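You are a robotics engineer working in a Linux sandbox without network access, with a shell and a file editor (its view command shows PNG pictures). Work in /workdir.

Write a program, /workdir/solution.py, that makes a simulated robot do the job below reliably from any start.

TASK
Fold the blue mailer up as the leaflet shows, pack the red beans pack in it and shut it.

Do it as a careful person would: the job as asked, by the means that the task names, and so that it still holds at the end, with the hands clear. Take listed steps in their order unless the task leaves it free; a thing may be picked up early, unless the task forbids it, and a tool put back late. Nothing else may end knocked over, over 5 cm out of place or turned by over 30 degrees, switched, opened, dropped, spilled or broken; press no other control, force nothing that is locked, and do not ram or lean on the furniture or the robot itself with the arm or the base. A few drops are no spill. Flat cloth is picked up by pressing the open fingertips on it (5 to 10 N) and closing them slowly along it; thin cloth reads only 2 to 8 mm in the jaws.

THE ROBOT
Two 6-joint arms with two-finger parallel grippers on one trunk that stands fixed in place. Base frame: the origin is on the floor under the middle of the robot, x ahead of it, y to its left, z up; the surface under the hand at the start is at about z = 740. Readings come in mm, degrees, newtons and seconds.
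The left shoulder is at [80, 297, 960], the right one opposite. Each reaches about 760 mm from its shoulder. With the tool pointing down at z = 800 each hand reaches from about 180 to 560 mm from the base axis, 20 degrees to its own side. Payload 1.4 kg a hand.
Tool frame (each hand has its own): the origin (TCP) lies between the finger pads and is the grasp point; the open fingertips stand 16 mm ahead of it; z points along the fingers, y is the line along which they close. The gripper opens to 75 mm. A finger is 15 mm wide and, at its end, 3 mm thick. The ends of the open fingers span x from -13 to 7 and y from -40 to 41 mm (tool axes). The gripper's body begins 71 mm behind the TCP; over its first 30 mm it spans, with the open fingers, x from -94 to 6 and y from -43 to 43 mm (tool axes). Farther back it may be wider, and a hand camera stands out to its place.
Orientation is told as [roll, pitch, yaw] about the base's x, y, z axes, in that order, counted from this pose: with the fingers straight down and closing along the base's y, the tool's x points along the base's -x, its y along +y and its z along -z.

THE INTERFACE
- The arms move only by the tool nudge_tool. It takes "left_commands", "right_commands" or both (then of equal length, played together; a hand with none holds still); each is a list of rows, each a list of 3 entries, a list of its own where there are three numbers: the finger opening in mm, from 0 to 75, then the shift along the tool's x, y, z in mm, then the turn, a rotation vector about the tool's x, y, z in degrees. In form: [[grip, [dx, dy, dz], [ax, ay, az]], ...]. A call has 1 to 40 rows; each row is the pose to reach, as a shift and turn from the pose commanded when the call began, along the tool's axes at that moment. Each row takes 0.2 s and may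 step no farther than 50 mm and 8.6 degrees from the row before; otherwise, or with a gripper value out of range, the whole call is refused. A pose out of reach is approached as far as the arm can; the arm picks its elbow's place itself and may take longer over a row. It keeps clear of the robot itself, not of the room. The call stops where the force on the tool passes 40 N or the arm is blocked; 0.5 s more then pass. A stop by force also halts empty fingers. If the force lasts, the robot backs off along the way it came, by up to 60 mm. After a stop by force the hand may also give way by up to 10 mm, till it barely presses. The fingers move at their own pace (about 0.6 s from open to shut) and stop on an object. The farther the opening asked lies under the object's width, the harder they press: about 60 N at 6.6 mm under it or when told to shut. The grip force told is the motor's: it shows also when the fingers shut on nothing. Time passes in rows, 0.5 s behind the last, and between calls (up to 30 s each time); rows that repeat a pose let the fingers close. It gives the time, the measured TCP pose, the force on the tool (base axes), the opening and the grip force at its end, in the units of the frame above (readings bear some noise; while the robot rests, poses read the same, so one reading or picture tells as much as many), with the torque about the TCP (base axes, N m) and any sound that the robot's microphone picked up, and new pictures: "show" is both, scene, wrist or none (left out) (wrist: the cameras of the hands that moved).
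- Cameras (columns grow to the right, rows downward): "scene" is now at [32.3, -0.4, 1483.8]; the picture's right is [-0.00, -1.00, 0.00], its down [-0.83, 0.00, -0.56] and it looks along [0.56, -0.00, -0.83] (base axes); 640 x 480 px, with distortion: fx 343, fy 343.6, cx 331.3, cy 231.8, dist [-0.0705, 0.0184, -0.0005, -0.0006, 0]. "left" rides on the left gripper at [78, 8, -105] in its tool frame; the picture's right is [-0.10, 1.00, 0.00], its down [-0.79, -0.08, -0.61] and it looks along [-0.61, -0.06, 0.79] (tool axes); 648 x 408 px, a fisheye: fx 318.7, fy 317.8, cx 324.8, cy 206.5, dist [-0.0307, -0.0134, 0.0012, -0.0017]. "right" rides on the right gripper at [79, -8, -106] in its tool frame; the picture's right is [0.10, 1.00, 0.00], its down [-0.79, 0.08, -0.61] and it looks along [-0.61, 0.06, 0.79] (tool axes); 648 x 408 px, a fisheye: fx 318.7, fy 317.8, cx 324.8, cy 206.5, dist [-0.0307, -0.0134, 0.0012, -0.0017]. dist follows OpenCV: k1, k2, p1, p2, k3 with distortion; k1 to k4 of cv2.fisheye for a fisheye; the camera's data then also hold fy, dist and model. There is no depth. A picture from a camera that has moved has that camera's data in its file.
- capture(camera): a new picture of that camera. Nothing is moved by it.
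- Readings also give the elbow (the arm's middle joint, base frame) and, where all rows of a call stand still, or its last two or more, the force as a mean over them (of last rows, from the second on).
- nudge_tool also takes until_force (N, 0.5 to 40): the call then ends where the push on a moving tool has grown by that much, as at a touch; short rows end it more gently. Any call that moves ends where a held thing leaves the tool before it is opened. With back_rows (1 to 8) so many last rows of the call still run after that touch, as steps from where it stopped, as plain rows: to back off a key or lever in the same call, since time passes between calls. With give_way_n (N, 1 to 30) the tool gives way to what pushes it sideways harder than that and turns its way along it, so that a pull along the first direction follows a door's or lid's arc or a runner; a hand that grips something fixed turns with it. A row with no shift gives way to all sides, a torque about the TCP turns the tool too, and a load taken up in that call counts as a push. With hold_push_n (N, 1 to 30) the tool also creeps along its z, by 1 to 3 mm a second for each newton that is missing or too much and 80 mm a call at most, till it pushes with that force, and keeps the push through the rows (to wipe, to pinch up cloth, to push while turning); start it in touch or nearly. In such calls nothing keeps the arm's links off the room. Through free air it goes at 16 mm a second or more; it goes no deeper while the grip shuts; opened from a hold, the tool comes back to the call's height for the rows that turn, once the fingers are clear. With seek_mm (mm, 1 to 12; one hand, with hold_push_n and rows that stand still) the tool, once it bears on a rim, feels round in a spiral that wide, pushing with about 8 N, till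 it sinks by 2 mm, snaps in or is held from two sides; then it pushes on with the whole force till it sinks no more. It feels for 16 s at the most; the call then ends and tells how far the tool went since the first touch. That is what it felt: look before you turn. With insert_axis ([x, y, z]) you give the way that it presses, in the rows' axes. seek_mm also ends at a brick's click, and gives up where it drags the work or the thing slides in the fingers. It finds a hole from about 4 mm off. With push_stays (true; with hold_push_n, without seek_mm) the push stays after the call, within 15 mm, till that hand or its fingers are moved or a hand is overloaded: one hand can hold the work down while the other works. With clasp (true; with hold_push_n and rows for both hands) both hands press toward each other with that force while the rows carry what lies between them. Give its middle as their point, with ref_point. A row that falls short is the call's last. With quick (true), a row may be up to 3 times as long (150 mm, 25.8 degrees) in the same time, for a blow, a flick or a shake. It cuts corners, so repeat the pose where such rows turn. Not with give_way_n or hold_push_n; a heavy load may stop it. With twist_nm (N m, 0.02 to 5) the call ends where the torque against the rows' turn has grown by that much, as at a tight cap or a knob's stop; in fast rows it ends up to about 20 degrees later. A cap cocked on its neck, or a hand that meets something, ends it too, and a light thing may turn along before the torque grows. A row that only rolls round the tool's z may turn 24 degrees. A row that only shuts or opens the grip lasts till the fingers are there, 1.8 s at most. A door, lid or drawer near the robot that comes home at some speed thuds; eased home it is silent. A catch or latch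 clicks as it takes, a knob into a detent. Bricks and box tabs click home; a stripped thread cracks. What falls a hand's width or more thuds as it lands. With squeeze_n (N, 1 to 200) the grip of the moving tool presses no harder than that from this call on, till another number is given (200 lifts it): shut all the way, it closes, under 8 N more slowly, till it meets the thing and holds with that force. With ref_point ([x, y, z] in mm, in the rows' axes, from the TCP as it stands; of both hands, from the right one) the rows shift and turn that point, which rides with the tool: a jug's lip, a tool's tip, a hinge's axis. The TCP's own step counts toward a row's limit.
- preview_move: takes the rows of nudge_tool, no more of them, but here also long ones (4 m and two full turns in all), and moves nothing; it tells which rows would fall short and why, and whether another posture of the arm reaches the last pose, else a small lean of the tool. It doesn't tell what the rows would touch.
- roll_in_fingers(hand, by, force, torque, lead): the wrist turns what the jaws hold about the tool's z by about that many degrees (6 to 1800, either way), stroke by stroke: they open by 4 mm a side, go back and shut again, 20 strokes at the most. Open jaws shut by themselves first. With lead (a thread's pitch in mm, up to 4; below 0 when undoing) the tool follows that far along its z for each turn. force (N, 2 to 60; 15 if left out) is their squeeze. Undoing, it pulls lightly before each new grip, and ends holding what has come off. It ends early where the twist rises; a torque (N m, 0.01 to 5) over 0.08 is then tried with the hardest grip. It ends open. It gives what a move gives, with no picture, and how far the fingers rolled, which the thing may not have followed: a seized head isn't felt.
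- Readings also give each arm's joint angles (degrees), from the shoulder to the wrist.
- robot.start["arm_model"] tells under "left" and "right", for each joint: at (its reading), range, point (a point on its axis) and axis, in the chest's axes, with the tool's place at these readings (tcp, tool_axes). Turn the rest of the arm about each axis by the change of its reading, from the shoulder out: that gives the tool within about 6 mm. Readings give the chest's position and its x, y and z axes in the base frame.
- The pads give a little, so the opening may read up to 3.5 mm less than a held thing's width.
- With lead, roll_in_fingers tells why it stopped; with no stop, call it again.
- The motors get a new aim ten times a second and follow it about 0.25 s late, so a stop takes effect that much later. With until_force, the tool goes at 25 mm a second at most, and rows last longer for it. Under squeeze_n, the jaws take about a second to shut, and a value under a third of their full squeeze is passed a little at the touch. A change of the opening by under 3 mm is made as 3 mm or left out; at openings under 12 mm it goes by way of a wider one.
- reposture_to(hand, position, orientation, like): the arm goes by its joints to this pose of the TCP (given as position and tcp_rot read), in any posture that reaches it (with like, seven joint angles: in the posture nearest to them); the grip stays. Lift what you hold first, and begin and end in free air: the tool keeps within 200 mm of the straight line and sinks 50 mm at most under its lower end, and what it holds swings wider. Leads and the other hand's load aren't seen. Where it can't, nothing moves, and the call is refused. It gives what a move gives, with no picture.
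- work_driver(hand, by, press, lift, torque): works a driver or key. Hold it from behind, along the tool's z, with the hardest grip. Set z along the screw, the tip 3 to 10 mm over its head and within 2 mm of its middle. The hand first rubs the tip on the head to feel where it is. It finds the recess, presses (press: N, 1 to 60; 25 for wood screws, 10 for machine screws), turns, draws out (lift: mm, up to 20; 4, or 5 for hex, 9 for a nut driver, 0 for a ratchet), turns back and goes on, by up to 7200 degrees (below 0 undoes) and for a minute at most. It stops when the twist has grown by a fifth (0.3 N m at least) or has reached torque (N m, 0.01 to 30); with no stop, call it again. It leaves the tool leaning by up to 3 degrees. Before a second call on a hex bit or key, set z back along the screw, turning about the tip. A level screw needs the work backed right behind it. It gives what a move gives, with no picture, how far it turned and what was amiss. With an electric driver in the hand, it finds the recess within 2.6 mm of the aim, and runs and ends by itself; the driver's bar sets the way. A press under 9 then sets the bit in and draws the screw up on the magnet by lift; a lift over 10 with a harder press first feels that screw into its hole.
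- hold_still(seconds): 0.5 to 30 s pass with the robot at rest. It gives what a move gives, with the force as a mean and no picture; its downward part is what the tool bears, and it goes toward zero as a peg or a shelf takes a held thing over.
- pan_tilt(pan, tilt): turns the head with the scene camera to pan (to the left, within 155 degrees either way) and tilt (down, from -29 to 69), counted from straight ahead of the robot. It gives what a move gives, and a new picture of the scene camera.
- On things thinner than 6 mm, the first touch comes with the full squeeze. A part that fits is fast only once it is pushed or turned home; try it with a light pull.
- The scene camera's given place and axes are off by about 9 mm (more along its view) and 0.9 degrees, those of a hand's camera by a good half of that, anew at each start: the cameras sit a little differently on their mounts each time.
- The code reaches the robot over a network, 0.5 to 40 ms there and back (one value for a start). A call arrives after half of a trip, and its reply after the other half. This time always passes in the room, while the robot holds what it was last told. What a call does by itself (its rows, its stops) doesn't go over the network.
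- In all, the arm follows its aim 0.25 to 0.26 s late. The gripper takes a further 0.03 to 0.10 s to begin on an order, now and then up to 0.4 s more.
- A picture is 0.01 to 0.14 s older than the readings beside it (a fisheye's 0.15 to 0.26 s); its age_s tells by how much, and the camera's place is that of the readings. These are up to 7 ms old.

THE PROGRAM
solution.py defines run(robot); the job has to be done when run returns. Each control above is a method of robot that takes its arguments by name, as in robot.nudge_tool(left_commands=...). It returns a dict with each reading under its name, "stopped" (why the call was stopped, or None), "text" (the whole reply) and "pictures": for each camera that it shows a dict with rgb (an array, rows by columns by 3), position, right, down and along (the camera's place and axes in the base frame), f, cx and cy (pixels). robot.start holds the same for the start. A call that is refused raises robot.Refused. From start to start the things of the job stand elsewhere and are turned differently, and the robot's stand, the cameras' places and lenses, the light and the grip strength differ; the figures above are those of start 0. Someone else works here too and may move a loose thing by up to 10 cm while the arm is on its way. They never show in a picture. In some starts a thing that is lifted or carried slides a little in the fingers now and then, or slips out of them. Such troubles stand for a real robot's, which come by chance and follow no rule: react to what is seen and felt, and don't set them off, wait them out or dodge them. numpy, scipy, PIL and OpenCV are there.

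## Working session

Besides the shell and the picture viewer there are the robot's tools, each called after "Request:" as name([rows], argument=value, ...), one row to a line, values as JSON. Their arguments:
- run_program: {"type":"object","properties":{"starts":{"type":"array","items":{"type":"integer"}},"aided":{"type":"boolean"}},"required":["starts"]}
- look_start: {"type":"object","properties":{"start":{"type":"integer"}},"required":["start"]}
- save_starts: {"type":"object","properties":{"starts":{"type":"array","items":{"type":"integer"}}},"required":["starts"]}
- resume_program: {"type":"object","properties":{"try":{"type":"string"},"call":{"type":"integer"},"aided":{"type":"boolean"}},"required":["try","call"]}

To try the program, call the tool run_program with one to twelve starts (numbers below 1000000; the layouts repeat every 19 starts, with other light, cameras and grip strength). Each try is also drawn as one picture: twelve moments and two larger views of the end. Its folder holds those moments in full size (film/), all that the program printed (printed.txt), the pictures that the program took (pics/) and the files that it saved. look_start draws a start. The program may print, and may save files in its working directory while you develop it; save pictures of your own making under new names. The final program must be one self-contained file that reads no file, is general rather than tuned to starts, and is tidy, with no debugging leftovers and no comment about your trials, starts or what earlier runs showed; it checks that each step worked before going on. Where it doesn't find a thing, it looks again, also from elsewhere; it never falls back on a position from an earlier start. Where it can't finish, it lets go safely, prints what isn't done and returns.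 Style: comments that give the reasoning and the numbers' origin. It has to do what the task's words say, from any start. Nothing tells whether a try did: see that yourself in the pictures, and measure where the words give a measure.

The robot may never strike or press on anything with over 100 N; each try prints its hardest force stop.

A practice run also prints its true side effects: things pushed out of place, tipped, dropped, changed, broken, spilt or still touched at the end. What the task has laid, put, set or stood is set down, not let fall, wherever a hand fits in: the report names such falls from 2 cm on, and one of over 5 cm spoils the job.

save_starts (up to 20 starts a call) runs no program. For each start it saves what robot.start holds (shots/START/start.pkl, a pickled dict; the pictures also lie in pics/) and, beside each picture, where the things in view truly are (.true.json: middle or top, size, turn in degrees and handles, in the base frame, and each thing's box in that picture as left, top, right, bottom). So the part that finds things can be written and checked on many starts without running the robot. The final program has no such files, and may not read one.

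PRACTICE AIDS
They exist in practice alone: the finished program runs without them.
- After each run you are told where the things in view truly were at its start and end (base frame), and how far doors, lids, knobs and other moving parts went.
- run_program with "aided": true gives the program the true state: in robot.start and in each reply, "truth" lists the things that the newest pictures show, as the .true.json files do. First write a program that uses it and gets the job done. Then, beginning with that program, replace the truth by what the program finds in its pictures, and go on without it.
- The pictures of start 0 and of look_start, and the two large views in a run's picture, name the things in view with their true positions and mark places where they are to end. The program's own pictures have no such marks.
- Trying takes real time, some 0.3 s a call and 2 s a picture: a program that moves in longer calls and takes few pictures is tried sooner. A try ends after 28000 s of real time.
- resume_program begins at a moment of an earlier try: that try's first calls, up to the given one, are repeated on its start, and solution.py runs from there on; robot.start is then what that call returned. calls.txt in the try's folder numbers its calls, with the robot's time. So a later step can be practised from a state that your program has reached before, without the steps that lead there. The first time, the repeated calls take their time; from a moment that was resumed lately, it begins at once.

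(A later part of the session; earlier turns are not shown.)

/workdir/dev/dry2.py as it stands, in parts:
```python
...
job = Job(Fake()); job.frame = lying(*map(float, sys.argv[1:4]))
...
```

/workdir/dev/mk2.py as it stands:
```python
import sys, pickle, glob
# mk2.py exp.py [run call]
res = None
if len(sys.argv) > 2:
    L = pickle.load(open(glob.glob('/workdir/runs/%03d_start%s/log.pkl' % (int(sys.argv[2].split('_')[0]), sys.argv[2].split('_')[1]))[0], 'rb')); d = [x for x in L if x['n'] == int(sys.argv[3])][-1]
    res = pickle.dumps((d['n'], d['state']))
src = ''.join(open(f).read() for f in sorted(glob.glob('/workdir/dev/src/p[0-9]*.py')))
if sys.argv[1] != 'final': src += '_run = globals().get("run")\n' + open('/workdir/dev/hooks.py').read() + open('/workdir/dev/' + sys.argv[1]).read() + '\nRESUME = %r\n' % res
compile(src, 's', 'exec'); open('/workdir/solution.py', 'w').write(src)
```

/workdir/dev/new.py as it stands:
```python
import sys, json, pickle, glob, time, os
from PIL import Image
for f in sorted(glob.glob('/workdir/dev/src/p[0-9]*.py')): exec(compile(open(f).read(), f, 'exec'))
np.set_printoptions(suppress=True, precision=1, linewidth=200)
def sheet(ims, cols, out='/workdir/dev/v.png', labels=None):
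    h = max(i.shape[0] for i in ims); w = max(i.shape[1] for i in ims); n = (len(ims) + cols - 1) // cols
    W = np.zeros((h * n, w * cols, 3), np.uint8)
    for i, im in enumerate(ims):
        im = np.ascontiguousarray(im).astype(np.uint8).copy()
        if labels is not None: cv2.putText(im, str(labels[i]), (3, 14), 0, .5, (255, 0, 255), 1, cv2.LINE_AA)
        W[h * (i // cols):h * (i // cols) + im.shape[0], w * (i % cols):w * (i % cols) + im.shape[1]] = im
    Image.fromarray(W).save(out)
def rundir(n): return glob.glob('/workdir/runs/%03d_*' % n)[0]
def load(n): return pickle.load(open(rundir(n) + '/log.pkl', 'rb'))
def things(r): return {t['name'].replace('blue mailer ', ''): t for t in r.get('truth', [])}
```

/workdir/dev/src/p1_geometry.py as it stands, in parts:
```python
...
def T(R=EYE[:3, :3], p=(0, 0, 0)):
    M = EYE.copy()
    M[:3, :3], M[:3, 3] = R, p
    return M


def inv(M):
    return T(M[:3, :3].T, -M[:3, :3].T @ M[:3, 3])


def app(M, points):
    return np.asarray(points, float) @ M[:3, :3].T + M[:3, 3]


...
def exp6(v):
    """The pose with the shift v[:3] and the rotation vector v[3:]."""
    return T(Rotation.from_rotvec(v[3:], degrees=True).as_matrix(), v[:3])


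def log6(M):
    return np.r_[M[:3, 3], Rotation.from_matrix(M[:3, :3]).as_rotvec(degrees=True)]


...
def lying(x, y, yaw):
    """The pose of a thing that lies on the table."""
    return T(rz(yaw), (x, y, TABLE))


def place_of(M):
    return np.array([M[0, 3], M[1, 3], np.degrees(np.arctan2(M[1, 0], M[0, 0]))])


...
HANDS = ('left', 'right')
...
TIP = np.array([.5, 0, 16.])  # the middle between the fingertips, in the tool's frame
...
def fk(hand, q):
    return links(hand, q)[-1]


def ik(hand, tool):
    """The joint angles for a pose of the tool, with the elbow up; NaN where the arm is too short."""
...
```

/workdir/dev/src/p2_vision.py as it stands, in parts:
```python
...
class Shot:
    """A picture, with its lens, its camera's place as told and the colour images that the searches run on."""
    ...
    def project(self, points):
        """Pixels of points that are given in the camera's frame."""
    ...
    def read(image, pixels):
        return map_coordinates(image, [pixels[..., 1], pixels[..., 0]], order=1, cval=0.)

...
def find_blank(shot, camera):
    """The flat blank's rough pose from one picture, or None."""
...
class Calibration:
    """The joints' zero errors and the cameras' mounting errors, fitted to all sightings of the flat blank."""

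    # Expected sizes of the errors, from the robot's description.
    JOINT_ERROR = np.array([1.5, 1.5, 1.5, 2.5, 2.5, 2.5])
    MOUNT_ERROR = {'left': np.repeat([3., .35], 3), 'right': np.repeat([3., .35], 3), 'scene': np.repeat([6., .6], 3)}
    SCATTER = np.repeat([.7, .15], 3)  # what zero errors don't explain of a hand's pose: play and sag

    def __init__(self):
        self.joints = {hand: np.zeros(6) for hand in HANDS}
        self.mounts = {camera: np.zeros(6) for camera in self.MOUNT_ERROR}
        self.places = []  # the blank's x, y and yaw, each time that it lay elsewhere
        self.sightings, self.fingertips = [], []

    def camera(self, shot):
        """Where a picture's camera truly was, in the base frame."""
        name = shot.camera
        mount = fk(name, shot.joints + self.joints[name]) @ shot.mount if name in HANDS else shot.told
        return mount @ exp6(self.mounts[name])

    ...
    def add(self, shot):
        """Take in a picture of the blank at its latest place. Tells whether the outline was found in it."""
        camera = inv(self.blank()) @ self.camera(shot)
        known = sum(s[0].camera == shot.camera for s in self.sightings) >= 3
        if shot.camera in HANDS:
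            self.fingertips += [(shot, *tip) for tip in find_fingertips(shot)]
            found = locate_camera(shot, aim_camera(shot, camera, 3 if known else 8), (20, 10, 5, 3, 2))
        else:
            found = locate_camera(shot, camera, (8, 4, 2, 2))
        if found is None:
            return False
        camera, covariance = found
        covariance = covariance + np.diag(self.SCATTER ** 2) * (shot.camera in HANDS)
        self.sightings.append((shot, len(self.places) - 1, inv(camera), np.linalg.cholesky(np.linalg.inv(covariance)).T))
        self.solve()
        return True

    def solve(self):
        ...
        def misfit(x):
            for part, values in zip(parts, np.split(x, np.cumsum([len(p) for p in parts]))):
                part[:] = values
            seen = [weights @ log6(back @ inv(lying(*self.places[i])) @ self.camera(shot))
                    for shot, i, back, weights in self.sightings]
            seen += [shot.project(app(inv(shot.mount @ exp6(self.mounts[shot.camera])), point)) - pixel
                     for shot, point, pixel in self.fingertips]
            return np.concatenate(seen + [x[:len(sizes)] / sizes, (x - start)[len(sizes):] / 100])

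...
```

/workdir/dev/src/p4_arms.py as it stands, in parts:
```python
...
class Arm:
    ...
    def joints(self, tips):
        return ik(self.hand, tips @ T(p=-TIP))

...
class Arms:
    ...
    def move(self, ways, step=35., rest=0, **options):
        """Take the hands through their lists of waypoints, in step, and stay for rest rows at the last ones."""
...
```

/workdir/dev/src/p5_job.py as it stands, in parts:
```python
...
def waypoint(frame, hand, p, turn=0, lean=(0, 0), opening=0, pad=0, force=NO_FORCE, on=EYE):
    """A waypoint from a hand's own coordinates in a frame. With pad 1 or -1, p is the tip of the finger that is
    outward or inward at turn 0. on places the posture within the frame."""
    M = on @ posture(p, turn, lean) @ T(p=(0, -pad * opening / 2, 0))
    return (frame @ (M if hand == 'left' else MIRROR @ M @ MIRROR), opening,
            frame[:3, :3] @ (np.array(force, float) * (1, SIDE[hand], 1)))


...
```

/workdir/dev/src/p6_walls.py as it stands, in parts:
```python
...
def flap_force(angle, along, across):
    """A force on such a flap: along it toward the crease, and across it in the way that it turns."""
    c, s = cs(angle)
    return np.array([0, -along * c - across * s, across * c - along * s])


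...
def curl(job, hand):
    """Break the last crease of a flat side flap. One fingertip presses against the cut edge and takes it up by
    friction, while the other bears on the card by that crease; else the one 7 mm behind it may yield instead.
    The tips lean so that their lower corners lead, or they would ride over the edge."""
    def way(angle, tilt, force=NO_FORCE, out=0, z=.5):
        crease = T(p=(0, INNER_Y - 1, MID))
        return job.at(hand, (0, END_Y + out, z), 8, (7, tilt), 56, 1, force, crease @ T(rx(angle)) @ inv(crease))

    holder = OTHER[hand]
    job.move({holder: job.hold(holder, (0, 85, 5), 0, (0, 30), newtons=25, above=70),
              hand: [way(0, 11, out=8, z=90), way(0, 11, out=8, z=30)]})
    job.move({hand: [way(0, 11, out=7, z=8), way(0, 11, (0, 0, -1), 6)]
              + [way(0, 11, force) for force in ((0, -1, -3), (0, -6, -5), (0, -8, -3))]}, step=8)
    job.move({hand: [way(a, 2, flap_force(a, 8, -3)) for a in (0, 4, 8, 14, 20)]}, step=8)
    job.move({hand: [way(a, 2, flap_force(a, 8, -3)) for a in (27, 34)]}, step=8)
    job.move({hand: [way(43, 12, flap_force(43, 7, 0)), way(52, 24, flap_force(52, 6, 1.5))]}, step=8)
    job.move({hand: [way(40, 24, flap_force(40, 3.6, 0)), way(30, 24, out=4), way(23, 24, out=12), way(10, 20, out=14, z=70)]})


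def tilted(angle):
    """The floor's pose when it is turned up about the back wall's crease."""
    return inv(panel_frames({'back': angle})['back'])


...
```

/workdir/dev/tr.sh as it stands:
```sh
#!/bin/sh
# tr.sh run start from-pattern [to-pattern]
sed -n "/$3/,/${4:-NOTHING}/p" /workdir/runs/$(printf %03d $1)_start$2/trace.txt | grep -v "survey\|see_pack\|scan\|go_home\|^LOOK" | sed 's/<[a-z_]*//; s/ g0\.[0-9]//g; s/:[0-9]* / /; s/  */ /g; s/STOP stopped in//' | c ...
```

```bash
cd /workdir/dev; python3 - <<'E'
p='src/p6_walls.py'; s=open(p).read()
a=s.index("    job.move({hand: [way(a, 2, flap_force(a, 8, -3)) for a in (0, 4"); b=s.index('def tilted(')
s=s[:a]+'''    job.move({hand: [way(a, 2, flap_force(a, 8, -3)) for a in (0, 4, 8, 14, 20, 27, 34, 41, 46)]}, step=8, rest=4)
    job.move({hand: [way(32, 5, flap_force(32, 5, -1)), way(22, 10, out=3), way(15, 15, out=12), way(5, 15, out=14, z=70)]})


'''+s[b:]
open(p,'w').write(s)
E
python3 mk2.py x2.py; python3 dry2.py 330 60 0 "curls(job,'right'); curls(job,'left'); walls(job)"; python3 dry2.py 345 50 0 "curls(job,'right'); curls(job,'left')"
```

```text
Traceback (most recent call last):
  File "/workdir/dev/dry2.py", line 23, in <module>
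    try: exec(sys.argv[4], ns)
         ~~~~^^^^^^^^^^^^^^^^^
  File "<string>", line 1, in <module>
  File "<string>", line 1464, in curls
  File "<string>", line 1032, in curl
  File "<string>", line 667, in move
Trouble: the right hand can't reach

sim 7
Traceback (most recent call last):
  File "/workdir/dev/dry2.py", line 23, in <module>
    try: exec(sys.argv[4], ns)
         ~~~~^^^^^^^^^^^^^^^^^
  File "<string>", line 1, in <module>
  File "<string>", line 1464, in curls
  File "<string>", line 1032, in curl
  File "<string>", line 667, in move
Trouble: the right hand can't reach

sim 7
```

Request:
run_program(starts=[0,2,5,7,9,16], aided=true)

```text
start 0: the program ran to its end; ended at 106 s after 41 calls; force stops 0; side effects: kit box is still touched; kit box right inner is still touched; picture: runs/070_start0/film.png
truly, at the start (base frame, mm): blue mailer middle [393.0, 253.0, 741.0], turned -82.0 degrees; red beans pack middle [492.0, -127.0, 758.0], turned -146.0 degrees; blue mailer inside top [397.0, 253.0, 743.0], turned -82.0 degrees; carrying knob middle [382.0, -341.0, 755.0], turned -90.0 degrees; toothpick cup middle [402.0, -421.0, 774.0], turned -90.0 degrees; blue mailer front wall middle [309.0, 241.0, 741.0], turned to 0.0 degrees (shut 90.0, open 0.0); blue mailer left front ear middle [293.0, 359.0, 741.0], turned to -0.0 degrees (shut 90.0, open 0.0); cayenne shaker middle [472.0, -351.0, 774.0], turned -90.0 degrees; blue mailer right front ear middle [327.0, 123.0, 741.0], turned to -0.0 degrees (shut 90.0, open 0.0); blue mailer left outer wall middle [375.0, 382.0, 741.0], turned to -0.0 degrees (shut 90.0, open 0.0); blue mailer right outer wall middle [411.0, 124.0, 741.0], turned to -0.0 degrees (shut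 90.0, open 0.0); blue mailer back wall middle [478.0, 265.0, 741.0], turned to -0.0 degrees (shut 90.0, open 0.0); blue mailer left wall top middle [370.0, 416.0, 741.0], turned to 0.0 degrees (shut 90.0, open 0.0); blue mailer right wall top middle [416.0, 90.0, 741.0], turned to 0.0 degrees (shut 90.0, open 0.0); salt shaker middle [532.0, -421.0, 774.0], turned -90.0 degrees; blue mailer left back ear middle [460.0, 382.0, 741.0], turned to 0.0 degrees (shut 90.0, open 0.0)
truly, at the end (base frame, mm): blue mailer middle [349.0, 67.0, 741.0], turned -90.0 degrees; red beans pack middle [527.0, -214.0, 758.0], turned -180.0 degrees; blue mailer inside top [353.0, 67.0, 743.0], turned -90.0 degrees; blue mailer right inner wall middle [350.0, -132.0, 742.0], turned to 0.1 degrees (shut 90.0, open 0.0); blue mailer left outer wall middle [348.0, 197.0, 742.0], turned to 0.0 degrees (shut 90.0, open 0.0); blue mailer right wall top middle [350.0, -98.0, 742.0], turned to 0.3 degrees (shut 90.0, open 0.0); blue mailer left wall top middle [348.0, 232.0, 742.0], turned to 0.2 degrees (shut 90.0, open 0.0); blue mailer right outer wall middle [350.0, -63.0, 742.0], turned to 0.0 degrees (shut 90.0, open 0.0); blue mailer left front ear middle [264.0, 185.0, 742.0], turned to 0.0 degrees (shut 90.0, open 0.0); blue mailer left back ear middle [432.0, 186.0, 742.0], turned to 0.1 degrees (shut 90.0, open 0.0); blue mailer left inner wall middle [347.0, 266.0, 742.0], turned to 0.0 degrees (shut 90.0, open 0.0); blue mailer right front ear middle [266.0, -52.0, 742.0], turned to 0.0 degrees (shut 90.0, open 0.0); blue mailer right back ear middle [434.0, -51.0, 742.0], turned to 0.0 degrees (shut 90.0, open 0.0); blue mailer front wall middle [264.0, 66.0, 742.0], turned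 to 0.0 degrees (shut 90.0, open 0.0); blue mailer back wall middle [434.0, 68.0, 741.0], turned to 0.0 degrees (shut 90.0, open 0.0); blue mailer left lid wing middle [518.0, 178.0, 742.0], turned to 0.0 degrees (shut 90.0, open 0.0)
truly, parts that move: blue mailer front wall turns from 90 (shut) to 0 (open) degrees: 0 at the start, 0 to 0 on the way, 0 at the end; blue mailer left front ear turns from 90 (shut) to 0 (open) degrees: -0 at the start, -0 to -0 on the way, 0 at the end; blue mailer right front ear turns from 90 (shut) to 0 (open) degrees: -0 at the start, -0 to -0 on the way, 0 at the end; blue mailer left outer wall turns from 90 (shut) to 0 (open) degrees: -0 at the start, -0 to -0 on the way, 0 at the end; blue mailer right outer wall turns from 90 (shut) to 0 (open) degrees: -0 at the start, -0 to -0 on the way, 0 at the end; blue mailer back wall turns from 90 (shut) to 0 (open) degrees: -0 at the start, -0 to -0 on the way, 0 at the end; blue mailer left wall top turns from 90 (shut) to 0 (open) degrees: 0 at the start, 0 to 0.2 on the way, 0.2 at the end; blue mailer right wall top turns from 90 (shut) to 0 (open) degrees: 0 at the start, -0.1 to 0.3 on the way, 0.3 at the end
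TROUBLE the right hand can't reach
real 132

start 2: the program ran to its end; ended at 104 s after 43 calls; force stops 0; side effects: kit box is still touched; kit box right inner is still touched; picture: runs/070_start2/film.png
truly, at the start (base frame, mm): blue mailer middle [304.0, 165.0, 741.0], turned -78.0 degrees; red beans pack middle [460.0, -93.0, 758.0], turned -95.0 degrees; blue mailer inside top [308.0, 166.0, 743.0], turned -78.0 degrees; blue mailer left back ear middle [360.0, 299.0, 741.0], turned to 0.0 degrees (shut 90.0, open 0.0); blue mailer left outer wall middle [276.0, 292.0, 741.0], turned to -0.0 degrees (shut 90.0, open 0.0); blue mailer left wall top middle [268.0, 326.0, 741.0], turned to 0.0 degrees (shut 90.0, open 0.0); blue mailer left lid wing middle [446.0, 309.0, 741.0], turned to 0.0 degrees (shut 90.0, open 0.0); blue mailer left inner wall middle [261.0, 359.0, 741.0], turned to 0.0 degrees (shut 90.0, open 0.0); toothpick cup middle [352.0, -421.0, 774.0], turned -90.0 degrees; carrying knob middle [332.0, -341.0, 755.0], turned -90.0 degrees; blue mailer back wall middle [388.0, 183.0, 741.0], turned to -0.0 degrees (shut 90.0, open 0.0); cayenne shaker middle [422.0, -351.0, 774.0], turned -90.0 degrees; blue mailer lid middle [469.0, 201.0, 741.0], turned to -0.0 degrees (shut 90.0, open 0.0); blue mailer left front ear middle [196.0, 263.0, 741.0], turned to -0.0 degrees (shut 90.0, open 0.0); salt shaker middle [482.0, -421.0, 774.0], turned -90.0 degrees; blue mailer front wall middle [221.0, 146.0, 741.0], turned to 0.0 degrees (shut 90.0, open 0.0)
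truly, at the end (base frame, mm): blue mailer middle [314.0, 74.0, 741.0], turned -87.0 degrees; red beans pack middle [498.0, -201.0, 758.0], turned -178.0 degrees; blue mailer inside top [318.0, 74.0, 743.0], turned -87.0 degrees; blue mailer right inner wall middle [323.0, -125.0, 742.0], turned to -0.0 degrees (shut 90.0, open 0.0); blue mailer left outer wall middle [308.0, 204.0, 742.0], turned to 0.0 degrees (shut 90.0, open 0.0); blue mailer right wall top middle [321.0, -91.0, 742.0], turned to 0.1 degrees (shut 90.0, open 0.0); blue mailer left wall top middle [307.0, 239.0, 742.0], turned to 0.1 degrees (shut 90.0, open 0.0); blue mailer right outer wall middle [320.0, -56.0, 741.0], turned to -0.0 degrees (shut 90.0, open 0.0); blue mailer left front ear middle [225.0, 189.0, 742.0], turned to 0.0 degrees (shut 90.0, open 0.0); blue mailer left back ear middle [393.0, 197.0, 742.0], turned to 0.0 degrees (shut 90.0, open 0.0); blue mailer left inner wall middle [305.0, 273.0, 742.0], turned to 0.0 degrees (shut 90.0, open 0.0); blue mailer right back ear middle [403.0, -41.0, 742.0], turned to 0.0 degrees (shut 90.0, open 0.0); blue mailer right front ear middle [235.0, -48.0, 742.0], turned to 0.0 degrees (shut 90.0, open 0.0); blue mailer front wall middle [229.0, 70.0, 742.0], turned to 0.0 degrees (shut 90.0, open 0.0); blue mailer back wall middle [400.0, 78.0, 741.0], turned to 0.0 degrees (shut 90.0, open 0.0); blue mailer left lid wing middle [479.0, 192.0, 742.0], turned to 0.0 degrees (shut 90.0, open 0.0)
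truly, parts that move: blue mailer left back ear turns from 90 (shut) to 0 (open) degrees: 0 at the start, 0 to 0 on the way, 0 at the end; blue mailer left outer wall turns from 90 (shut) to 0 (open) degrees: -0 at the start, -0 to -0 on the way, 0 at the end; blue mailer left wall top turns from 90 (shut) to 0 (open) degrees: 0 at the start, 0 to 0.1 on the way, 0.1 at the end; blue mailer left lid wing turns from 90 (shut) to 0 (open) degrees: 0 at the start, 0 to 0 on the way, 0 at the end; blue mailer left inner wall turns from 90 (shut) to 0 (open) degrees: 0 at the start, 0 to 0 on the way, 0 at the end; blue mailer back wall turns from 90 (shut) to 0 (open) degrees: -0 at the start, -0 to -0 on the way, 0 at the end; blue mailer lid turns from 90 (shut) to 0 (open) degrees: -0 at the start, -0 to -0 on the way, -0 at the end; blue mailer left front ear turns from 90 (shut) to 0 (open) degrees: -0 at the start, -0 to -0 on the way, 0 at the end
TROUBLE the right hand can't reach
real 124

start 5: the program ran to its end; ended at 98 s after 43 calls; force stops 0; side effects: none; picture: runs/070_start5/film.png
truly, at the start (base frame, mm): blue mailer middle [416.0, 208.0, 741.0], turned -59.0 degrees; red beans pack middle [451.0, -107.0, 758.0], turned 145.0 degrees; blue mailer inside top [419.0, 210.0, 743.0], turned -59.0 degrees; toothpick cup middle [402.0, -421.0, 774.0], turned -90.0 degrees; carrying knob middle [382.0, -341.0, 755.0], turned -90.0 degrees; cayenne shaker middle [472.0, -351.0, 774.0], turned -90.0 degrees; blue mailer left front ear middle [283.0, 267.0, 741.0], turned to -0.0 degrees (shut 90.0, open 0.0); salt shaker middle [532.0, -421.0, 774.0], turned -90.0 degrees; blue mailer left outer wall middle [349.0, 320.0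, 741.0], turned to -0.0 degrees (shut 90.0, open 0.0); blue mailer left wall top middle [331.0, 350.0, 741.0], turned to 0.0 degrees (shut 90.0, open 0.0); blue mailer left inner wall middle [314.0, 379.0, 741.0], turned to 0.0 degrees (shut 90.0, open 0.0); blue mailer front wall middle [343.0, 164.0, 741.0], turned to 0.0 degrees (shut 90.0, open 0.0); blue mailer left back ear middle [427.0, 353.0, 741.0], turned to 0.0 degrees (shut 90.0, open 0.0); blue mailer back wall middle [489.0, 252.0, 741.0], turned to -0.0 degrees (shut 90.0, open 0.0); blue mailer right front ear middle [404.0, 63.0, 741.0], turned to -0.0 degrees (shut 90.0, open 0.0); blue mailer left lid wing middle [505.0, 390.0, 741.0], turned to 0.0 degrees (shut 90.0, open 0.0)
truly, at the end (base frame, mm): blue mailer middle [362.0, 59.0, 742.0], turned -89.0 degrees; red beans pack middle [528.0, -220.0, 758.0], turned 179.0 degrees; blue mailer inside top [366.0, 59.0, 743.0], turned -89.0 degrees; toothpick cup middle [402.0, -421.0, 774.0], turned -90.0 degrees; carrying knob middle [382.0, -341.0, 755.0], turned -90.0 degrees; cayenne shaker middle [472.0, -351.0, 774.0], turned -90.0 degrees; blue mailer left inner wall middle [358.0, 258.0, 742.0], turned to -0.0 degrees (shut 90.0, open 0.0); blue mailer left wall top middle [358.0, 224.0, 742.0], turned to 0.1 degrees (shut 90.0, open 0.0); salt shaker middle [532.0, -421.0, 774.0], turned -90.0 degrees; blue mailer left outer wall middle [359.0, 189.0, 741.0], turned to -0.0 degrees (shut 90.0, open 0.0); blue mailer left front ear middle [275.0, 175.0, 742.0], turned to 0.0 degrees (shut 90.0, open 0.0); blue mailer left back ear middle [444.0, 180.0, 742.0], turned to 0.0 degrees (shut 90.0, open 0.0); blue mailer right inner wall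 middle [367.0, -140.0, 742.0], turned to 0.0 degrees (shut 90.0, open 0.0); blue mailer right wall top middle [367.0, -106.0, 742.0], turned to 0.1 degrees (shut 90.0, open 0.0); blue mailer left lid wing middle [529.0, 173.0, 742.0], turned to 0.0 degrees (shut 90.0, open 0.0); blue mailer right outer wall middle [366.0, -71.0, 741.0], turned to -0.0 degrees (shut 90.0, open 0.0)
truly, parts that move: blue mailer left front ear turns from 90 (shut) to 0 (open) degrees: -0 at the start, -0 to -0 on the way, 0 at the end; blue mailer left outer wall turns from 90 (shut) to 0 (open) degrees: -0 at the start, -0 to -0 on the way, -0 at the end; blue mailer left wall top turns from 90 (shut) to 0 (open) degrees: 0 at the start, 0 to 0.1 on the way, 0.1 at the end; blue mailer left inner wall turns from 90 (shut) to 0 (open) degrees: 0 at the start, 0 to 0 on the way, -0 at the end; blue mailer front wall turns from 90 (shut) to 0 (open) degrees: 0 at the start, 0 to 0 on the way, 0 at the end; blue mailer left back ear turns from 90 (shut) to 0 (open) degrees: 0 at the start, 0 to 0 on the way, 0 at the end; blue mailer back wall turns from 90 (shut) to 0 (open) degrees: -0 at the start, -0 to -0 on the way, -0 at the end; blue mailer right front ear turns from 90 (shut) to 0 (open) degrees: -0 at the start, -0 to -0 on the way, 0 at the end
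TROUBLE the flat mailer doesn't slide to where both hands reach it
real 121

start 7: the program ran to its end; ended at 108 s after 41 calls; force stops 0; side effects: kit box is still touched; kit box right inner is still touched; picture: runs/070_start7/film.png
truly, at the start (base frame, mm): blue mailer middle [409.0, 271.0, 741.0], turned -75.0 degrees; red beans pack middle [489.0, -102.0, 758.0], turned 51.0 degrees; blue mailer inside top [413.0, 272.0, 743.0], turned -75.0 degrees; toothpick cup middle [452.0, -371.0, 774.0], turned -90.0 degrees; blue mailer left front ear middle [298.0, 364.0, 741.0], turned to -0.0 degrees (shut 90.0, open 0.0); carrying knob middle [432.0, -291.0, 755.0], turned -90.0 degrees; blue mailer front wall middle [327.0, 249.0, 741.0], turned to 0.0 degrees (shut 90.0, open 0.0); blue mailer left outer wall middle [376.0, 396.0, 741.0], turned to -0.0 degrees (shut 90.0, open 0.0); blue mailer left wall top middle [367.0, 430.0, 741.0], turned to 0.0 degrees (shut 90.0, open 0.0); blue mailer left inner wall middle [358.0, 463.0, 741.0], turned to 0.0 degrees (shut 90.0, open 0.0); cayenne shaker middle [522.0, -301.0, 774.0], turned -90.0 degrees; blue mailer left back ear middle [460.0, 407.0, 741.0], turned to 0.0 degrees (shut 90.0, open 0.0); blue mailer right front ear middle [359.0, 134.0, 741.0], turned to -0.0 degrees (shut 90.0, open 0.0); blue mailer back wall middle [492.0, 293.0, 741.0], turned to -0.0 degrees (shut 90.0, open 0.0); salt shaker middle [582.0, -371.0, 774.0], turned -90.0 degrees; blue mailer right outer wall middle [443.0, 145.0, 741.0], turned to -0.0 degrees (shut 90.0, open 0.0)
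truly, at the end (base frame, mm): blue mailer middle [340.0, 61.0, 741.0], turned -90.0 degrees; red beans pack middle [502.0, -219.0, 758.0], turned -1.0 degrees; blue mailer inside top [344.0, 61.0, 743.0], turned -90.0 degrees; blue mailer right inner wall middle [341.0, -138.0, 742.0], turned to 0.1 degrees (shut 90.0, open 0.0); blue mailer left outer wall middle [340.0, 191.0, 742.0], turned to 0.0 degrees (shut 90.0, open 0.0); blue mailer right wall top middle [341.0, -104.0, 742.0], turned to 0.5 degrees (shut 90.0, open 0.0); blue mailer left wall top middle [339.0, 226.0, 742.0], turned to 0.2 degrees (shut 90.0, open 0.0); blue mailer right outer wall middle [341.0, -69.0, 741.0], turned to -0.0 degrees (shut 90.0, open 0.0); blue mailer left front ear middle [256.0, 179.0, 742.0], turned to 0.0 degrees (shut 90.0, open 0.0); blue mailer left back ear middle [424.0, 180.0, 742.0], turned to 0.0 degrees (shut 90.0, open 0.0); blue mailer left inner wall middle [339.0, 260.0, 742.0], turned to -0.0 degrees (shut 90.0, open 0.0); blue mailer right front ear middle [256.0, -58.0, 742.0], turned to 0.0 degrees (shut 90.0, open 0.0); blue mailer right back ear middle [425.0, -58.0, 742.0], turned to 0.0 degrees (shut 90.0, open 0.0); blue mailer front wall middle [255.0, 61.0, 742.0], turned to 0.0 degrees (shut 90.0, open 0.0); blue mailer back wall middle [426.0, 61.0, 741.0], turned to 0.0 degrees (shut 90.0, open 0.0); blue mailer left lid wing middle [509.0, 172.0, 742.0], turned to 0.0 degrees (shut 90.0, open 0.0)
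truly, parts that move: blue mailer left front ear turns from 90 (shut) to 0 (open) degrees: -0 at the start, -0 to -0 on the way, 0 at the end; blue mailer front wall turns from 90 (shut) to 0 (open) degrees: 0 at the start, 0 to 0 on the way, 0 at the end; blue mailer left outer wall turns from 90 (shut) to 0 (open) degrees: -0 at the start, -0 to -0 on the way, 0 at the end; blue mailer left wall top turns from 90 (shut) to 0 (open) degrees: 0 at the start, 0 to 0.2 on the way, 0.2 at the end; blue mailer left inner wall turns from 90 (shut) to 0 (open) degrees: 0 at the start, 0 to 0 on the way, -0 at the end; blue mailer left back ear turns from 90 (shut) to 0 (open) degrees: 0 at the start, 0 to 0 on the way, 0 at the end; blue mailer right front ear turns from 90 (shut) to 0 (open) degrees: -0 at the start, -0 to -0 on the way, 0 at the end; blue mailer back wall turns from 90 (shut) to 0 (open) degrees: -0 at the start, -0 to -0 on the way, 0 at the end
TROUBLE the right hand can't reach
real 130

start 9: the program ran to its end; ended at 150 s after 53 calls; force stops 0; side effects: kit box back is still touched; picture: runs/070_start9/film.png
truly, at the start (base frame, mm): blue mailer middle [250.0, 99.0, 741.0], turned -86.0 degrees; red beans pack middle [463.0, -103.0, 758.0], turned 135.0 degrees; blue mailer inside top [254.0, 99.0, 743.0], turned -86.0 degrees; toothpick cup middle [302.0, -471.0, 774.0], turned -90.0 degrees; carrying knob middle [282.0, -391.0, 755.0], turned -90.0 degrees; cayenne shaker middle [372.0, -401.0, 774.0], turned -90.0 degrees; blue mailer left back ear middle [326.0, 223.0, 741.0], turned to 0.0 degrees (shut 90.0, open 0.0); blue mailer left outer wall middle [241.0, 228.0, 741.0], turned to -0.0 degrees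 (shut 90.0, open 0.0); blue mailer left wall top middle [239.0, 263.0, 741.0], turned to 0.0 degrees (shut 90.0, open 0.0); blue mailer left inner wall middle [236.0, 297.0, 741.0], turned to 0.0 degrees (shut 90.0, open 0.0); blue mailer left lid wing middle [412.0, 220.0, 741.0], turned to 0.0 degrees (shut 90.0, open 0.0); salt shaker middle [432.0, -471.0, 774.0], turned -90.0 degrees; blue mailer back wall middle [335.0, 104.0, 741.0], turned to -0.0 degrees (shut 90.0, open 0.0); blue mailer left front ear middle [158.0, 211.0, 741.0], turned to -0.0 degrees (shut 90.0, open 0.0); blue mailer lid middle [419.0, 110.0, 741.0], turned to -0.0 degrees (shut 90.0, open 0.0); blue mailer front wall middle [165.0, 93.0, 741.0], turned to 0.0 degrees (shut 90.0, open 0.0)
truly, at the end (base frame, mm): blue mailer middle [322.0, 60.0, 752.0], turned -91.0 degrees; red beans pack middle [494.0, -225.0, 758.0], turned -1.0 degrees; blue mailer inside top [326.0, 60.0, 753.0], turned -91.0 degrees; blue mailer back wall middle [406.0, 58.0, 741.0], turned to 11.5 degrees (shut 90.0, open 0.0); blue mailer front wall middle [238.0, 62.0, 769.0], turned to 0.0 degrees (shut 90.0, open 0.0); blue mailer right back ear middle [402.0, -60.0, 742.0], turned to 0.3 degrees (shut 90.0, open 0.0); blue mailer left front ear middle [242.0, 181.0, 769.0], turned to 0.0 degrees (shut 90.0, open 0.0); blue mailer lid middle [490.0, 56.0, 742.0], turned to 0.1 degrees (shut 90.0, open 0.0); blue mailer right outer wall middle [319.0, -70.0, 754.0], turned to 2.6 degrees (shut 90.0, open 0.0); blue mailer right lid wing middle [488.0, -54.0, 742.0], turned to 0.0 degrees (shut 90.0, open 0.0); blue mailer right wall top middle [318.0, -104.0, 755.0], turned to 1.2 degrees (shut 90.0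, open 0.0); blue mailer left outer wall middle [325.0, 190.0, 753.0], turned to 2.1 degrees (shut 90.0, open 0.0); blue mailer left back ear middle [407.0, 177.0, 742.0], turned to 0.0 degrees (shut 90.0, open 0.0); blue mailer right front ear middle [236.0, -56.0, 769.0], turned to 0.0 degrees (shut 90.0, open 0.0); blue mailer right inner wall middle [320.0, -137.0, 766.0], turned to 15.8 degrees (shut 90.0, open 0.0); blue mailer left wall top middle [326.0, 225.0, 755.0], turned to 0.5 degrees (shut 90.0, open 0.0)
truly, parts that move: blue mailer left back ear turns from 90 (shut) to 0 (open) degrees: 0 at the start, 0 to 0 on the way, 0 at the end; blue mailer left outer wall turns from 90 (shut) to 0 (open) degrees: -0 at the start, -0 to 10.1 on the way, 2.1 at the end; blue mailer left wall top turns from 90 (shut) to 0 (open) degrees: 0 at the start, 0 to 11.6 on the way, 0.5 at the end; blue mailer left inner wall turns from 90 (shut) to 0 (open) degrees: 0 at the start, 0 to 75.3 on the way, 40.1 at the end; blue mailer left lid wing turns from 90 (shut) to 0 (open) degrees: 0 at the start, 0 to 0 on the way, 0 at the end; blue mailer back wall turns from 90 (shut) to 0 (open) degrees: -0 at the start, -0 to 34.2 on the way, 11.5 at the end; blue mailer left front ear turns from 90 (shut) to 0 (open) degrees: -0 at the start, -0 to -0 on the way, 0 at the end; blue mailer lid turns from 90 (shut) to 0 (open) degrees: -0 at the start, -0 to 0.1 on the way, 0.1 at the end
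TROUBLE a row fell short
real 194

start 16: the program ran to its end; ended at 110 s after 41 calls; force stops 0; side effects: kit box is still touched; kit box right inner is still touched; picture: runs/070_start16/film.png
truly, at the start (base frame, mm): blue mailer middle [404.0, 290.0, 741.0], turned -116.0 degrees; red beans pack middle [386.0, -95.0, 758.0], turned 2.0 degrees; blue mailer inside top [408.0, 288.0, 743.0], turned -116.0 degrees; blue mailer front wall middle [327.0, 327.0, 741.0], turned to 0.0 degrees (shut 90.0, open 0.0); blue mailer left front ear middle [380.0, 433.0, 741.0], turned to -0.0 degrees (shut 90.0, open 0.0); blue mailer right inner wall middle [317.0, 110.0, 741.0], turned to 0.0 degrees (shut 90.0, open 0.0); blue mailer right front ear middle [277.0, 219.0, 741.0], turned to -0.0 degrees (shut 90.0, open 0.0); blue mailer left outer wall middle [461.0, 407.0, 741.0], turned to -0.0 degrees (shut 90.0, open 0.0); blue mailer right wall top middle [332.0, 141.0, 741.0], turned to 0.0 degrees (shut 90.0, open 0.0); blue mailer right outer wall middle [347.0, 173.0, 741.0], turned to -0.0 degrees (shut 90.0, open 0.0); blue mailer left wall top middle [476.0, 438.0, 741.0], turned to 0.0 degrees (shut 90.0, open 0.0); blue mailer back wall middle [481.0, 252.0, 741.0], turned to -0.0 degrees (shut 90.0, open 0.0); blue mailer left inner wall middle [491.0, 469.0, 741.0], turned to 0.0 degrees (shut 90.0, open 0.0); blue mailer left back ear middle [532.0, 360.0, 741.0], turned to 0.0 degrees (shut 90.0, open 0.0); blue mailer right back ear middle [428.0, 146.0, 741.0], turned to 0.0 degrees (shut 90.0, open 0.0); blue mailer lid middle [557.0, 216.0, 741.0], turned to -0.0 degrees (shut 90.0, open 0.0)
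truly, at the end (base frame, mm): blue mailer middle [336.0, 69.0, 741.0], turned -90.0 degrees; red beans pack middle [507.0, -212.0, 758.0], turned 0.0 degrees; blue mailer inside top [340.0, 69.0, 743.0], turned -90.0 degrees; blue mailer right inner wall middle [335.0, -130.0, 742.0], turned to 0.1 degrees (shut 90.0, open 0.0); blue mailer left outer wall middle [336.0, 199.0, 742.0], turned to 0.0 degrees (shut 90.0, open 0.0); blue mailer right wall top middle [335.0, -96.0, 742.0], turned to 0.4 degrees (shut 90.0, open 0.0); blue mailer left wall top middle [337.0, 234.0, 742.0], turned to 0.1 degrees (shut 90.0, open 0.0); blue mailer right outer wall middle [335.0, -61.0, 741.0], turned to -0.0 degrees (shut 90.0, open 0.0); blue mailer left front ear middle [252.0, 188.0, 742.0], turned to 0.0 degrees (shut 90.0, open 0.0); blue mailer left back ear middle [420.0, 187.0, 742.0], turned to 0.1 degrees (shut 90.0, open 0.0); blue mailer left inner wall middle [337.0, 268.0, 742.0], turned to 0.0 degrees (shut 90.0, open 0.0); blue mailer right front ear middle [251.0, -50.0, 742.0], turned to 0.0 degrees (shut 90.0, open 0.0); blue mailer right back ear middle [419.0, -51.0, 742.0], turned to 0.0 degrees (shut 90.0, open 0.0); blue mailer front wall middle [250.0, 69.0, 742.0], turned to 0.0 degrees (shut 90.0, open 0.0); blue mailer back wall middle [421.0, 68.0, 742.0], turned to 0.0 degrees (shut 90.0, open 0.0); blue mailer left lid wing middle [506.0, 178.0, 742.0], turned to 0.0 degrees (shut 90.0, open 0.0)
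truly, parts that move: blue mailer front wall turns from 90 (shut) to 0 (open) degrees: 0 at the start, 0 to 0 on the way, 0 at the end; blue mailer left front ear turns from 90 (shut) to 0 (open) degrees: -0 at the start, -0 to -0 on the way, 0 at the end; blue mailer right inner wall turns from 90 (shut) to 0 (open) degrees: 0 at the start, 0 to 0.1 on the way, 0.1 at the end; blue mailer right front ear turns from 90 (shut) to 0 (open) degrees: -0 at the start, -0 to -0 on the way, 0 at the end; blue mailer left outer wall turns from 90 (shut) to 0 (open) degrees: -0 at the start, -0 to -0 on the way, 0 at the end; blue mailer right wall top turns from 90 (shut) to 0 (open) degrees: 0 at the start, -0.1 to 0.4 on the way, 0.4 at the end; blue mailer right outer wall turns from 90 (shut) to 0 (open) degrees: -0 at the start, -0 to -0 on the way, -0 at the end; blue mailer left wall top turns from 90 (shut) to 0 (open) degrees: 0 at the start, 0 to 0.1 on the way, 0.1 at the end
TROUBLE the right hand can't reach
real 136
```

```bash
cd /workdir/dev; W=200 ./tr.sh 70 9 "^frame" | tail -5; grep "^frame" /workdir/runs/070_*/trace.txt | cut -c15-; grep "slide\|bring" /workdir/runs/070_start5/trace.txt | cut -c1-170 | tail -16
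```

```text
50 145 jaws l(13 166 53) e(-1 2 -1) F(3 0 0) g49.8 | M(322 60 753)-1 t12 back=12 li=56 lt=5 
51 146 tilt_floor l(16 165 100) e(2 1 0) F(-2 1 -1) g49.8 | M(322 60 752)-1 t12 li=40 lo=2 lt=0 
52 150 fold_front l(-101 34 60) e(1 1 42) F(0 -0 3) g39.8 | M(322 60 752)-1 t11 left hand out of reach, approached as far as the arm can: row 16 (row 16: the arm would me
TROUBLE a row fell short
53 150 capt | 
070_start0/trace.txt:frame [339.6  66.7   0.2] true [349.  67.   0.] sightings 22
070_start16/trace.txt:frame [338.3  66.2  -0.6] true [336.  69.   0.] sightings 22
070_start2/trace.txt:frame [322.6  66.    0.8] true [314.  74.   3.] sightings 21
070_start7/trace.txt:frame [340.2  63.1   1. ] true [340.  61.   0.] sightings 22
070_start9/trace.txt:frame [318.6  64.5  -0.1] true [320.  60.  -1.] sightings 21
28 67 slide:841<bring_blank  l(21 131 83) e(1 1 -0) F(-3 1 -1) g0.0 r(20 131 83) e(-0 1 -0) F(-6 4 -0) g0.0 |  
29 69 slide:842<bring_blank  l(18 131 2) e(-2 1 -1) F(-1 -1 8) g0.0 r(17 130 2) e(-3 0 -1) F(1 0 7) g0.0 | M(372 67 741)5 t0  
30 71 slide:843<bring_blank  l(17 118 3) e(-1 -2 -0) F(-2 2 5) g0.0 r(-13 140 3) e(-4 1 -0) F(7 -2 4) g0.0 | M(363 59 741)2 t0  
31 72 slide:849<bring_blank  l(19 133 82) e(-1 -1 -0) F(0 -1 -1) g0.0 r(-11 152 81) e(-0 -1 -0) F(-1 1 -2) g0.0 | M(363 59 742)2 t0  
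32 75 bring_blank:858<prepare  l(-45 357 211) e(0 -1 1) F(-1 -1 -2) g74.5 r(-135 477 210) e(-1 -1 -0) F(-2 -3 -2) g75.1 |  
33 79 slide:841<bring_blank  l(21 131 82) e(1 1 -1) F(-4 2 1) g0.0 r(22 129 83) e(2 -1 1) F(-5 3 1) g0.0 |  
34 81 slide:842<bring_blank  l(18 130 2) e(-2 -0 -1) F(-1 1 9) g0.0 r(17 131 2) e(-3 1 -1) F(-1 0 7) g0.0 | M(363 59 741)2 t0  
35 82 slide:843<bring_blank  l(18 129 2) e(-2 0 -1) F(-2 2 8) g0.0 r(10 130 2) e(1 -0 -0) F(4 -0 4) g0.0 |  
36 83 slide:849<bring_blank  l(20 142 81) e(-0 -1 -1) F(-1 -0 -2) g0.0 r(8 145 80) e(-0 1 -1) F(1 -1 -3) g0.0 | M(363 59 742)2 t0  
37 86 bring_blank:858<prepare  l(-59 362 210) e(-1 -1 -0) F(-3 -1 -2) g74.5 r(-94 475 210) e(0 -1 -0) F(-2 -2 -0) g75.1 |  
38 90 slide:841<bring_blank  l(20 131 82) e(0 1 -0) F(-4 2 1) g0.0 r(21 130 83) e(1 -0 -0) F(-1 0 1) g0.0 |  
39 92 slide:842<bring_blank  l(17 130 2) e(-3 -0 -0) F(-1 1 8) g0.0 r(18 131 2) e(-2 1 -1) F(-1 1 7) g0.0 | M(363 59 741)2 t0  
40 93 slide:843<bring_blank  l(17 130 2) e(-3 0 -0) F(-2 1 8) g0.0 r(11 130 2) e(1 -1 -0) F(5 -1 5) g0.0 | M(362 59 741)1 t0  
41 95 slide:849<bring_blank  l(20 143 81) e(-1 0 -1) F(-1 -0 -2) g0.0 r(8 145 81) e(-1 0 -0) F(-1 0 -2) g0.0 | M(362 59 742)1 t0  
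42 97 bring_blank:858<prepare  l(-59 361 210) e(-0 -1 0) F(-3 -1 -2) g75.1 r(-92 476 209) e(1 -0 -1) F(-1 -2 -0) g75.1 |  
TROUBLE the flat mailer doesn't slide to where both hands reach it
```

```bash
cd /workdir/dev; cat > t.py <<'E'
exec(open('new.py').read())
for d in sorted(glob.glob('/workdir/runs/069_*')+glob.glob('/workdir/runs/070_*')):
    L=pickle.load(open(d+'/log.pkl','rb')); 
    s=L[-1]['state']; out=''
    for h in HANDS:
        w=waypoint(lying(335,60,0),h,(0,100,5),45,(0,20))[0]; q=ik(h,w@T(p=-TIP)); out+=' %s q%s dtip%s'%(h[0],s['joints'][h],(w-fk(h,q-s['joints'][h])@T(p=TIP))[:3,3])
    last=[r for r in L if 'blue mailer' in things(r) and 'bring' in r['tag'] or 'survey' in r['tag']][-1]; m=things(last)['blue mailer']
    print(d[-8:], 'err',s['places'][-1]-(*m['centre'][:2],m['yaw']+90), out, 'scene',s['mounts']['scene'])
E
python3 t.py
```

```text
9_start1 err [-1.2 -9.8 -1.5]  l q[ 2.  -0.2  0.3 -2.  -0.3 -1. ] dtip[  2.8 -12.2  -0.2] r q[-1.3  0.   0.7  1.6  1.  -1.7] dtip[ -1.2 -16.9  -4.4] scene [-1.   6.2 19.1  0.1  0.7  2.1]
_start12 err [-3.2 -4.  -0.8]  l q[-0.1 -0.1  0.4 -0.7 -1.8  0.5] dtip[-2.  -4.8  0.3] r q[-1.1  0.1  0.7  1.2 -0.3 -0.3] dtip[ -4.  -10.9  -3. ] scene [-0.9 12.4  6.1  0.9  1.1  0.3]
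_start15 err [-4.6 -0.   0.8]  l q[-1.3  0.2  0.2  1.5 -2.2 -0.4] dtip[-7.6  3.5  0. ] r q[ 0.2  0.2  0.5 -0.3 -0.7 -4.6] dtip[-2.2 -1.7 -3. ] scene [ 0.5 15.1  6.6 -0.2 -0.2 -0.7]
9_start6 err [1.7 6.2 0.7]  l q[-1.1 -0.4  0.6 -1.  -0.5 -2.1] dtip[ 4.4  4.6 -0.1] r q[ 0.5  0.2  0.2 -1.2 -0.4  2.9] dtip[-1.9  6.7 -0.6] scene [ 0.  -1.8 -2.6 -0.5 -0.7 -1.4]
0_start0 err [-9.4 -0.3  0.2]  l q[-0.5 -0.6  1.3  0.2 -0.7  2.9] dtip[-9.1  1.6  0.5] r q[-0.5  0.1  0.7  1.8 -0.2  0.5] dtip[-9.1 -9.7 -3.1] scene [ 1.9  8.8 12.   1.  -0.3  0.5]
_start16 err [ 2.3 -2.8 -0.6]  l q[ 0.9 -0.1  0.1 -1.2  1.7  1.2] dtip[ 3.3 -1.7 -1.3] r q[-0.1  0.   0.6 -1.4 -0.2 -5.4] dtip[ 4.1 -2.2 -3. ] scene [-7.5 -8.1 -3.2  0.2  0.5 -0.5]
0_start2 err [ 8.6 -8.  -2.2]  l q[ 1.  -0.4  0.3 -4.2 -1.1  3.8] dtip[ 11.5 -15.5   1.2] r q[-0.8  0.5 -0.   0.1  2.4 -0.6] dtip[  7.2 -10.8  -5. ] scene [-4.3  0.9 -9.1  0.6  1.   1.5]
0_start5 err [-19.    1.3   1.2]  l q[-1.2 -0.6  2.   2.8 -1.1  1.7] dtip[-23.2  10.8  -1.6] r q[ 0.2  0.2  1.2  2.8 -0.7 -0.9] dtip[-19.5 -10.8  -6.1] scene [-7.8 13.8  7.8  0.2  0.2 -1. ]
0_start7 err [0.2 2.1 1. ]  l q[-0.3 -0.   0.5 -0.   0.9  1.8] dtip[-3.2  4.2 -1.7] r q[ 1.5 -0.1  0.3 -2.   1.9 -1.5] dtip[ 3.4  6.  -2. ] scene [-0.7  9.7 -9.6 -0.4  0.3 -0.8]
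0_start9 err [-1.4  4.5  0.9]  l q[-2.4 -0.8  1.5 -0.3 -2.5  0.3] dtip[-4.   6.6  1.7] r q[ 1.  -0.6  0.8 -2.1 -0.1 -0.5] dtip[0.3 8.4 1.5] scene [ 9.5  5.7 -0.6 -0.3 -0.3 -1.3]
```

```bash
cd /workdir/dev; cat > recal.py <<'E'
exec(open('new.py').read())
def shots_of(r): return [Shot(c,{**p,'rgb':cv2.imdecode(p['rgb'],1)},r) for c,p in r['pictures'].items()]
def tplace(r): m=things(r)['blue mailer']; return np.array([*m['centre'][:2],m['yaw']+90])
def recal(d):
    L=pickle.load(open(d+'/log.pkl','rb')); c=Calibration(); errs=[]; last=None
    for r in L:
        if not r['pictures'] or not any(k in r['tag'] for k in ('scan','survey','bring_blank')): continue
        if 'blue mailer' in things(r): last=tplace(r)
        for s in shots_of(r):
            if s.camera=='scene':
                if 'survey' in r['tag']: errs.append(c.places[-1]-last)
                c.places.append(place_of(find_blank(s,c.camera(s)))); c.add(s)
                if 'survey' in r['tag']: errs.append(c.places[-1]-last)
            else: c.add(s)
    return c,errs
if __name__=='__main__':
  for d in sorted(glob.glob('/workdir/runs/069_*')+glob.glob('/workdir/runs/070_*')):
    c,errs=recal(d); out=''
    for h in HANDS:
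        w=waypoint(lying(335,60,0),h,(0,100,5),45,(0,20))[0]; q=ik(h,w@T(p=-TIP)); out+=' %s %s'%(h[0],(w-fk(h,q-c.joints[h])@T(p=TIP))[:3,3])
    res=[log6(back@inv(lying(*c.places[i]))@c.camera(s)) for s,i,back,_ in c.sightings if s.camera!='scene']
    tip=[s.project(app(inv(s.mount@exp6(c.mounts[s.camera])),p))-px for s,p,px in c.fingertips]
    print(d[-7:],*errs,out,'scene',c.mounts['scene'],'res',np.std(res,0),'tip',len(tip),np.mean(tip,0),np.std(tip,0),flush=True)
E
python3 - <<'E'
p='/workdir/dev/src/p2_vision.py'; s=open(p).read()
s=s.replace("""    SCATTER = np.repeat([.7, .15], 3)  # what zero errors don't explain of a hand's pose: play and sag
""","""    TIP_ERROR, WORKING = 3., np.array([20, 30, 110, 40, 90, 0.])  # the fingertips' error in a working posture
    SCATTER = np.repeat([.7, .15], 3)  # what these errors don't explain of a camera's pose: play, sag and blur
""").replace("""        covariance = covariance + np.diag(self.SCATTER ** 2) * (shot.camera in HANDS)
""","""        covariance = covariance + np.diag(self.SCATTER ** 2)
""").replace("""            return np.concatenate(seen + [""","""            seen += [(fk(hand, self.WORKING + errors) - fk(hand, self.WORKING))[:3, 3] / self.TIP_ERROR
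                     for hand, errors in self.joints.items()]
            return np.concatenate(seen + [""")
open(p,'w').write(s)
E
python3 -c "
exec(open('new.py').read())
for h in HANDS: print(ik(h,waypoint(lying(335,60,0),h,(0,100,5),45,(0,20))[0]@T(p=-TIP)), fk(h,Calibration.WORKING)[:3,3])"; time python3 recal.py
```

```text
[ 19.3  29.4 123.1  20.7  71.2 -24.6] [352.7 193.5 799.2]
[ 36.5  37.3 109.   21.5  74.1  -6.7] [ 352.7 -193.5  799.2]
_start1 [-2.4 -4.7 -1.8] [-2.5 -4.7 -1.7] [-1.4 -8.2 -1.4] [-0.6 -8.6 -1.2]  l [  2.5 -10.6   0.1] r [ -1.2 -15.2  -4.8] scene [-1.7  5.6 19.3  0.1  0.6  1.9] res [0.6 0.7 0.7 0.2 0.1 0.2] tip 31 [-0. -0.] [1.1 1.7]
start12 [-2.3 -1.8 -1. ] [-2.  -1.6 -1. ] [-3.4 -2.9 -0.7] [-3.5 -3.1 -0.6]  l [-2.  -3.7  0.4] r [-3.7 -9.9 -3.3] scene [-1.3 11.7  6.2  0.9  1.   0.2] res [0.7 0.7 0.7 0.1 0.1 0.2] tip 29 [-0.7  0.2] [4.6 2.1]
start15 [-3.8 -0.6  1. ] [-3.5 -0.5  0.9] [-4.4 -1.   0.7] [-4.1 -0.7  0.7]  l [-7.   2.7 -0.2] r [-1.7 -2.2 -3. ] scene [-0.2 14.5  6.8 -0.2 -0.2 -0.7] res [0.9 0.9 0.8 0.2 0.1 0.2] tip 28 [1.  0.3] [5.6 2.8]
_start6 [0.4 3.7 0.3] [0.4 3.7 0.2] [1.4 4.8 0.6] [1.4 4.9 0.6]  l [ 4.2  3.3 -0.2] r [-2.2  5.3 -0.3] scene [ 0.  -1.5 -2.7 -0.5 -0.6 -1.3] res [0.7 0.9 0.9 0.1 0.1 0.2] tip 31 [ 0.1 -0.1] [1.5 1.3]
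_start0 [-7.5 -0.1 -0. ] [-7.3 -0.1 -0. ] [-9.1 -0.4  0.2] [-9.   0.2  0.2]  l [-8.5  1.7  0.3] r [-8.5 -9.3 -3.4] scene [ 1.1  8.  12.3  1.  -0.3  0.4] res [0.9 0.9 1.  0.1 0.1 0.2] tip 29 [ 0.1 -0.1] [0.9 0.9]
start16 [ 3.1 -3.5 -0. ] [ 3.  -4.1 -0. ] [ 1.9 -2.5 -0.7] [ 1.9 -2.9 -0.6]  l [ 2.9 -1.2 -1.1] r [ 3.7 -1.9 -3. ] scene [-7.8 -7.9 -3.4  0.2  0.5 -0.5] res [0.8 0.6 0.8 0.2 0.2 0.2] tip 30 [-0.2 -0. ] [2.4 0.9]
_start2 [ 9.8 -6.1 -0.9] [ 9.9 -6.3 -0.8] [ 7.6 -7.3 -2.1] [ 8.4 -7.1 -2. ]  l [ 10.8 -14.1   1.6] r [ 6.7 -9.8 -5.1] scene [-4.4  1.3 -9.1  0.6  0.9  1.4] res [0.7 0.6 0.7 0.2 0.1 0.2] tip 25 [-0.6  0.1] [3.7 1.9]
_start5 [-20.2   1.9   0.6] [-19.6   1.1   0.6]  l [-21.5   9.9  -2. ] r [-17.7 -10.6  -6.4] scene [-6.9 12.1  8.7  0.2  0.2 -1. ] res [0.9 1.2 0.6 0.1 0.1 0.2] tip 12 [-0.6  0.4] [5.6 2. ]
_start7 [-1.4 -0.2  0.5] [-0.6 -0.4  0.5] [0.4 0.9 0.9] [1.  1.3 0.9]  l [-2.7  3.2 -1.8] r [ 3.5  5.1 -1.8] scene [-1.2  9.4 -9.3 -0.4  0.4 -0.7] res [0.8 0.4 0.7 0.2 0.1 0.2] tip 28 [ 0. -0.] [0.9 1.7]
_start9 [-1.8 -0.4  1. ] [-1.6  0.4  0.9] [-1.4  2.8  0.7] [-0.7  3.7  0.7]  l [-3.8  4.7  1.2] r [0.4 6.9 1.8] scene [ 9.9  5.4 -0.5 -0.3 -0.3 -1.1] res [0.7 0.9 1.  0.1 0.1 0.2] tip 32 [ 0.1 -0.1] [1.4 1.4]
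real	1m46.595s
user	2m25.808s
sys	0m0.433s
```

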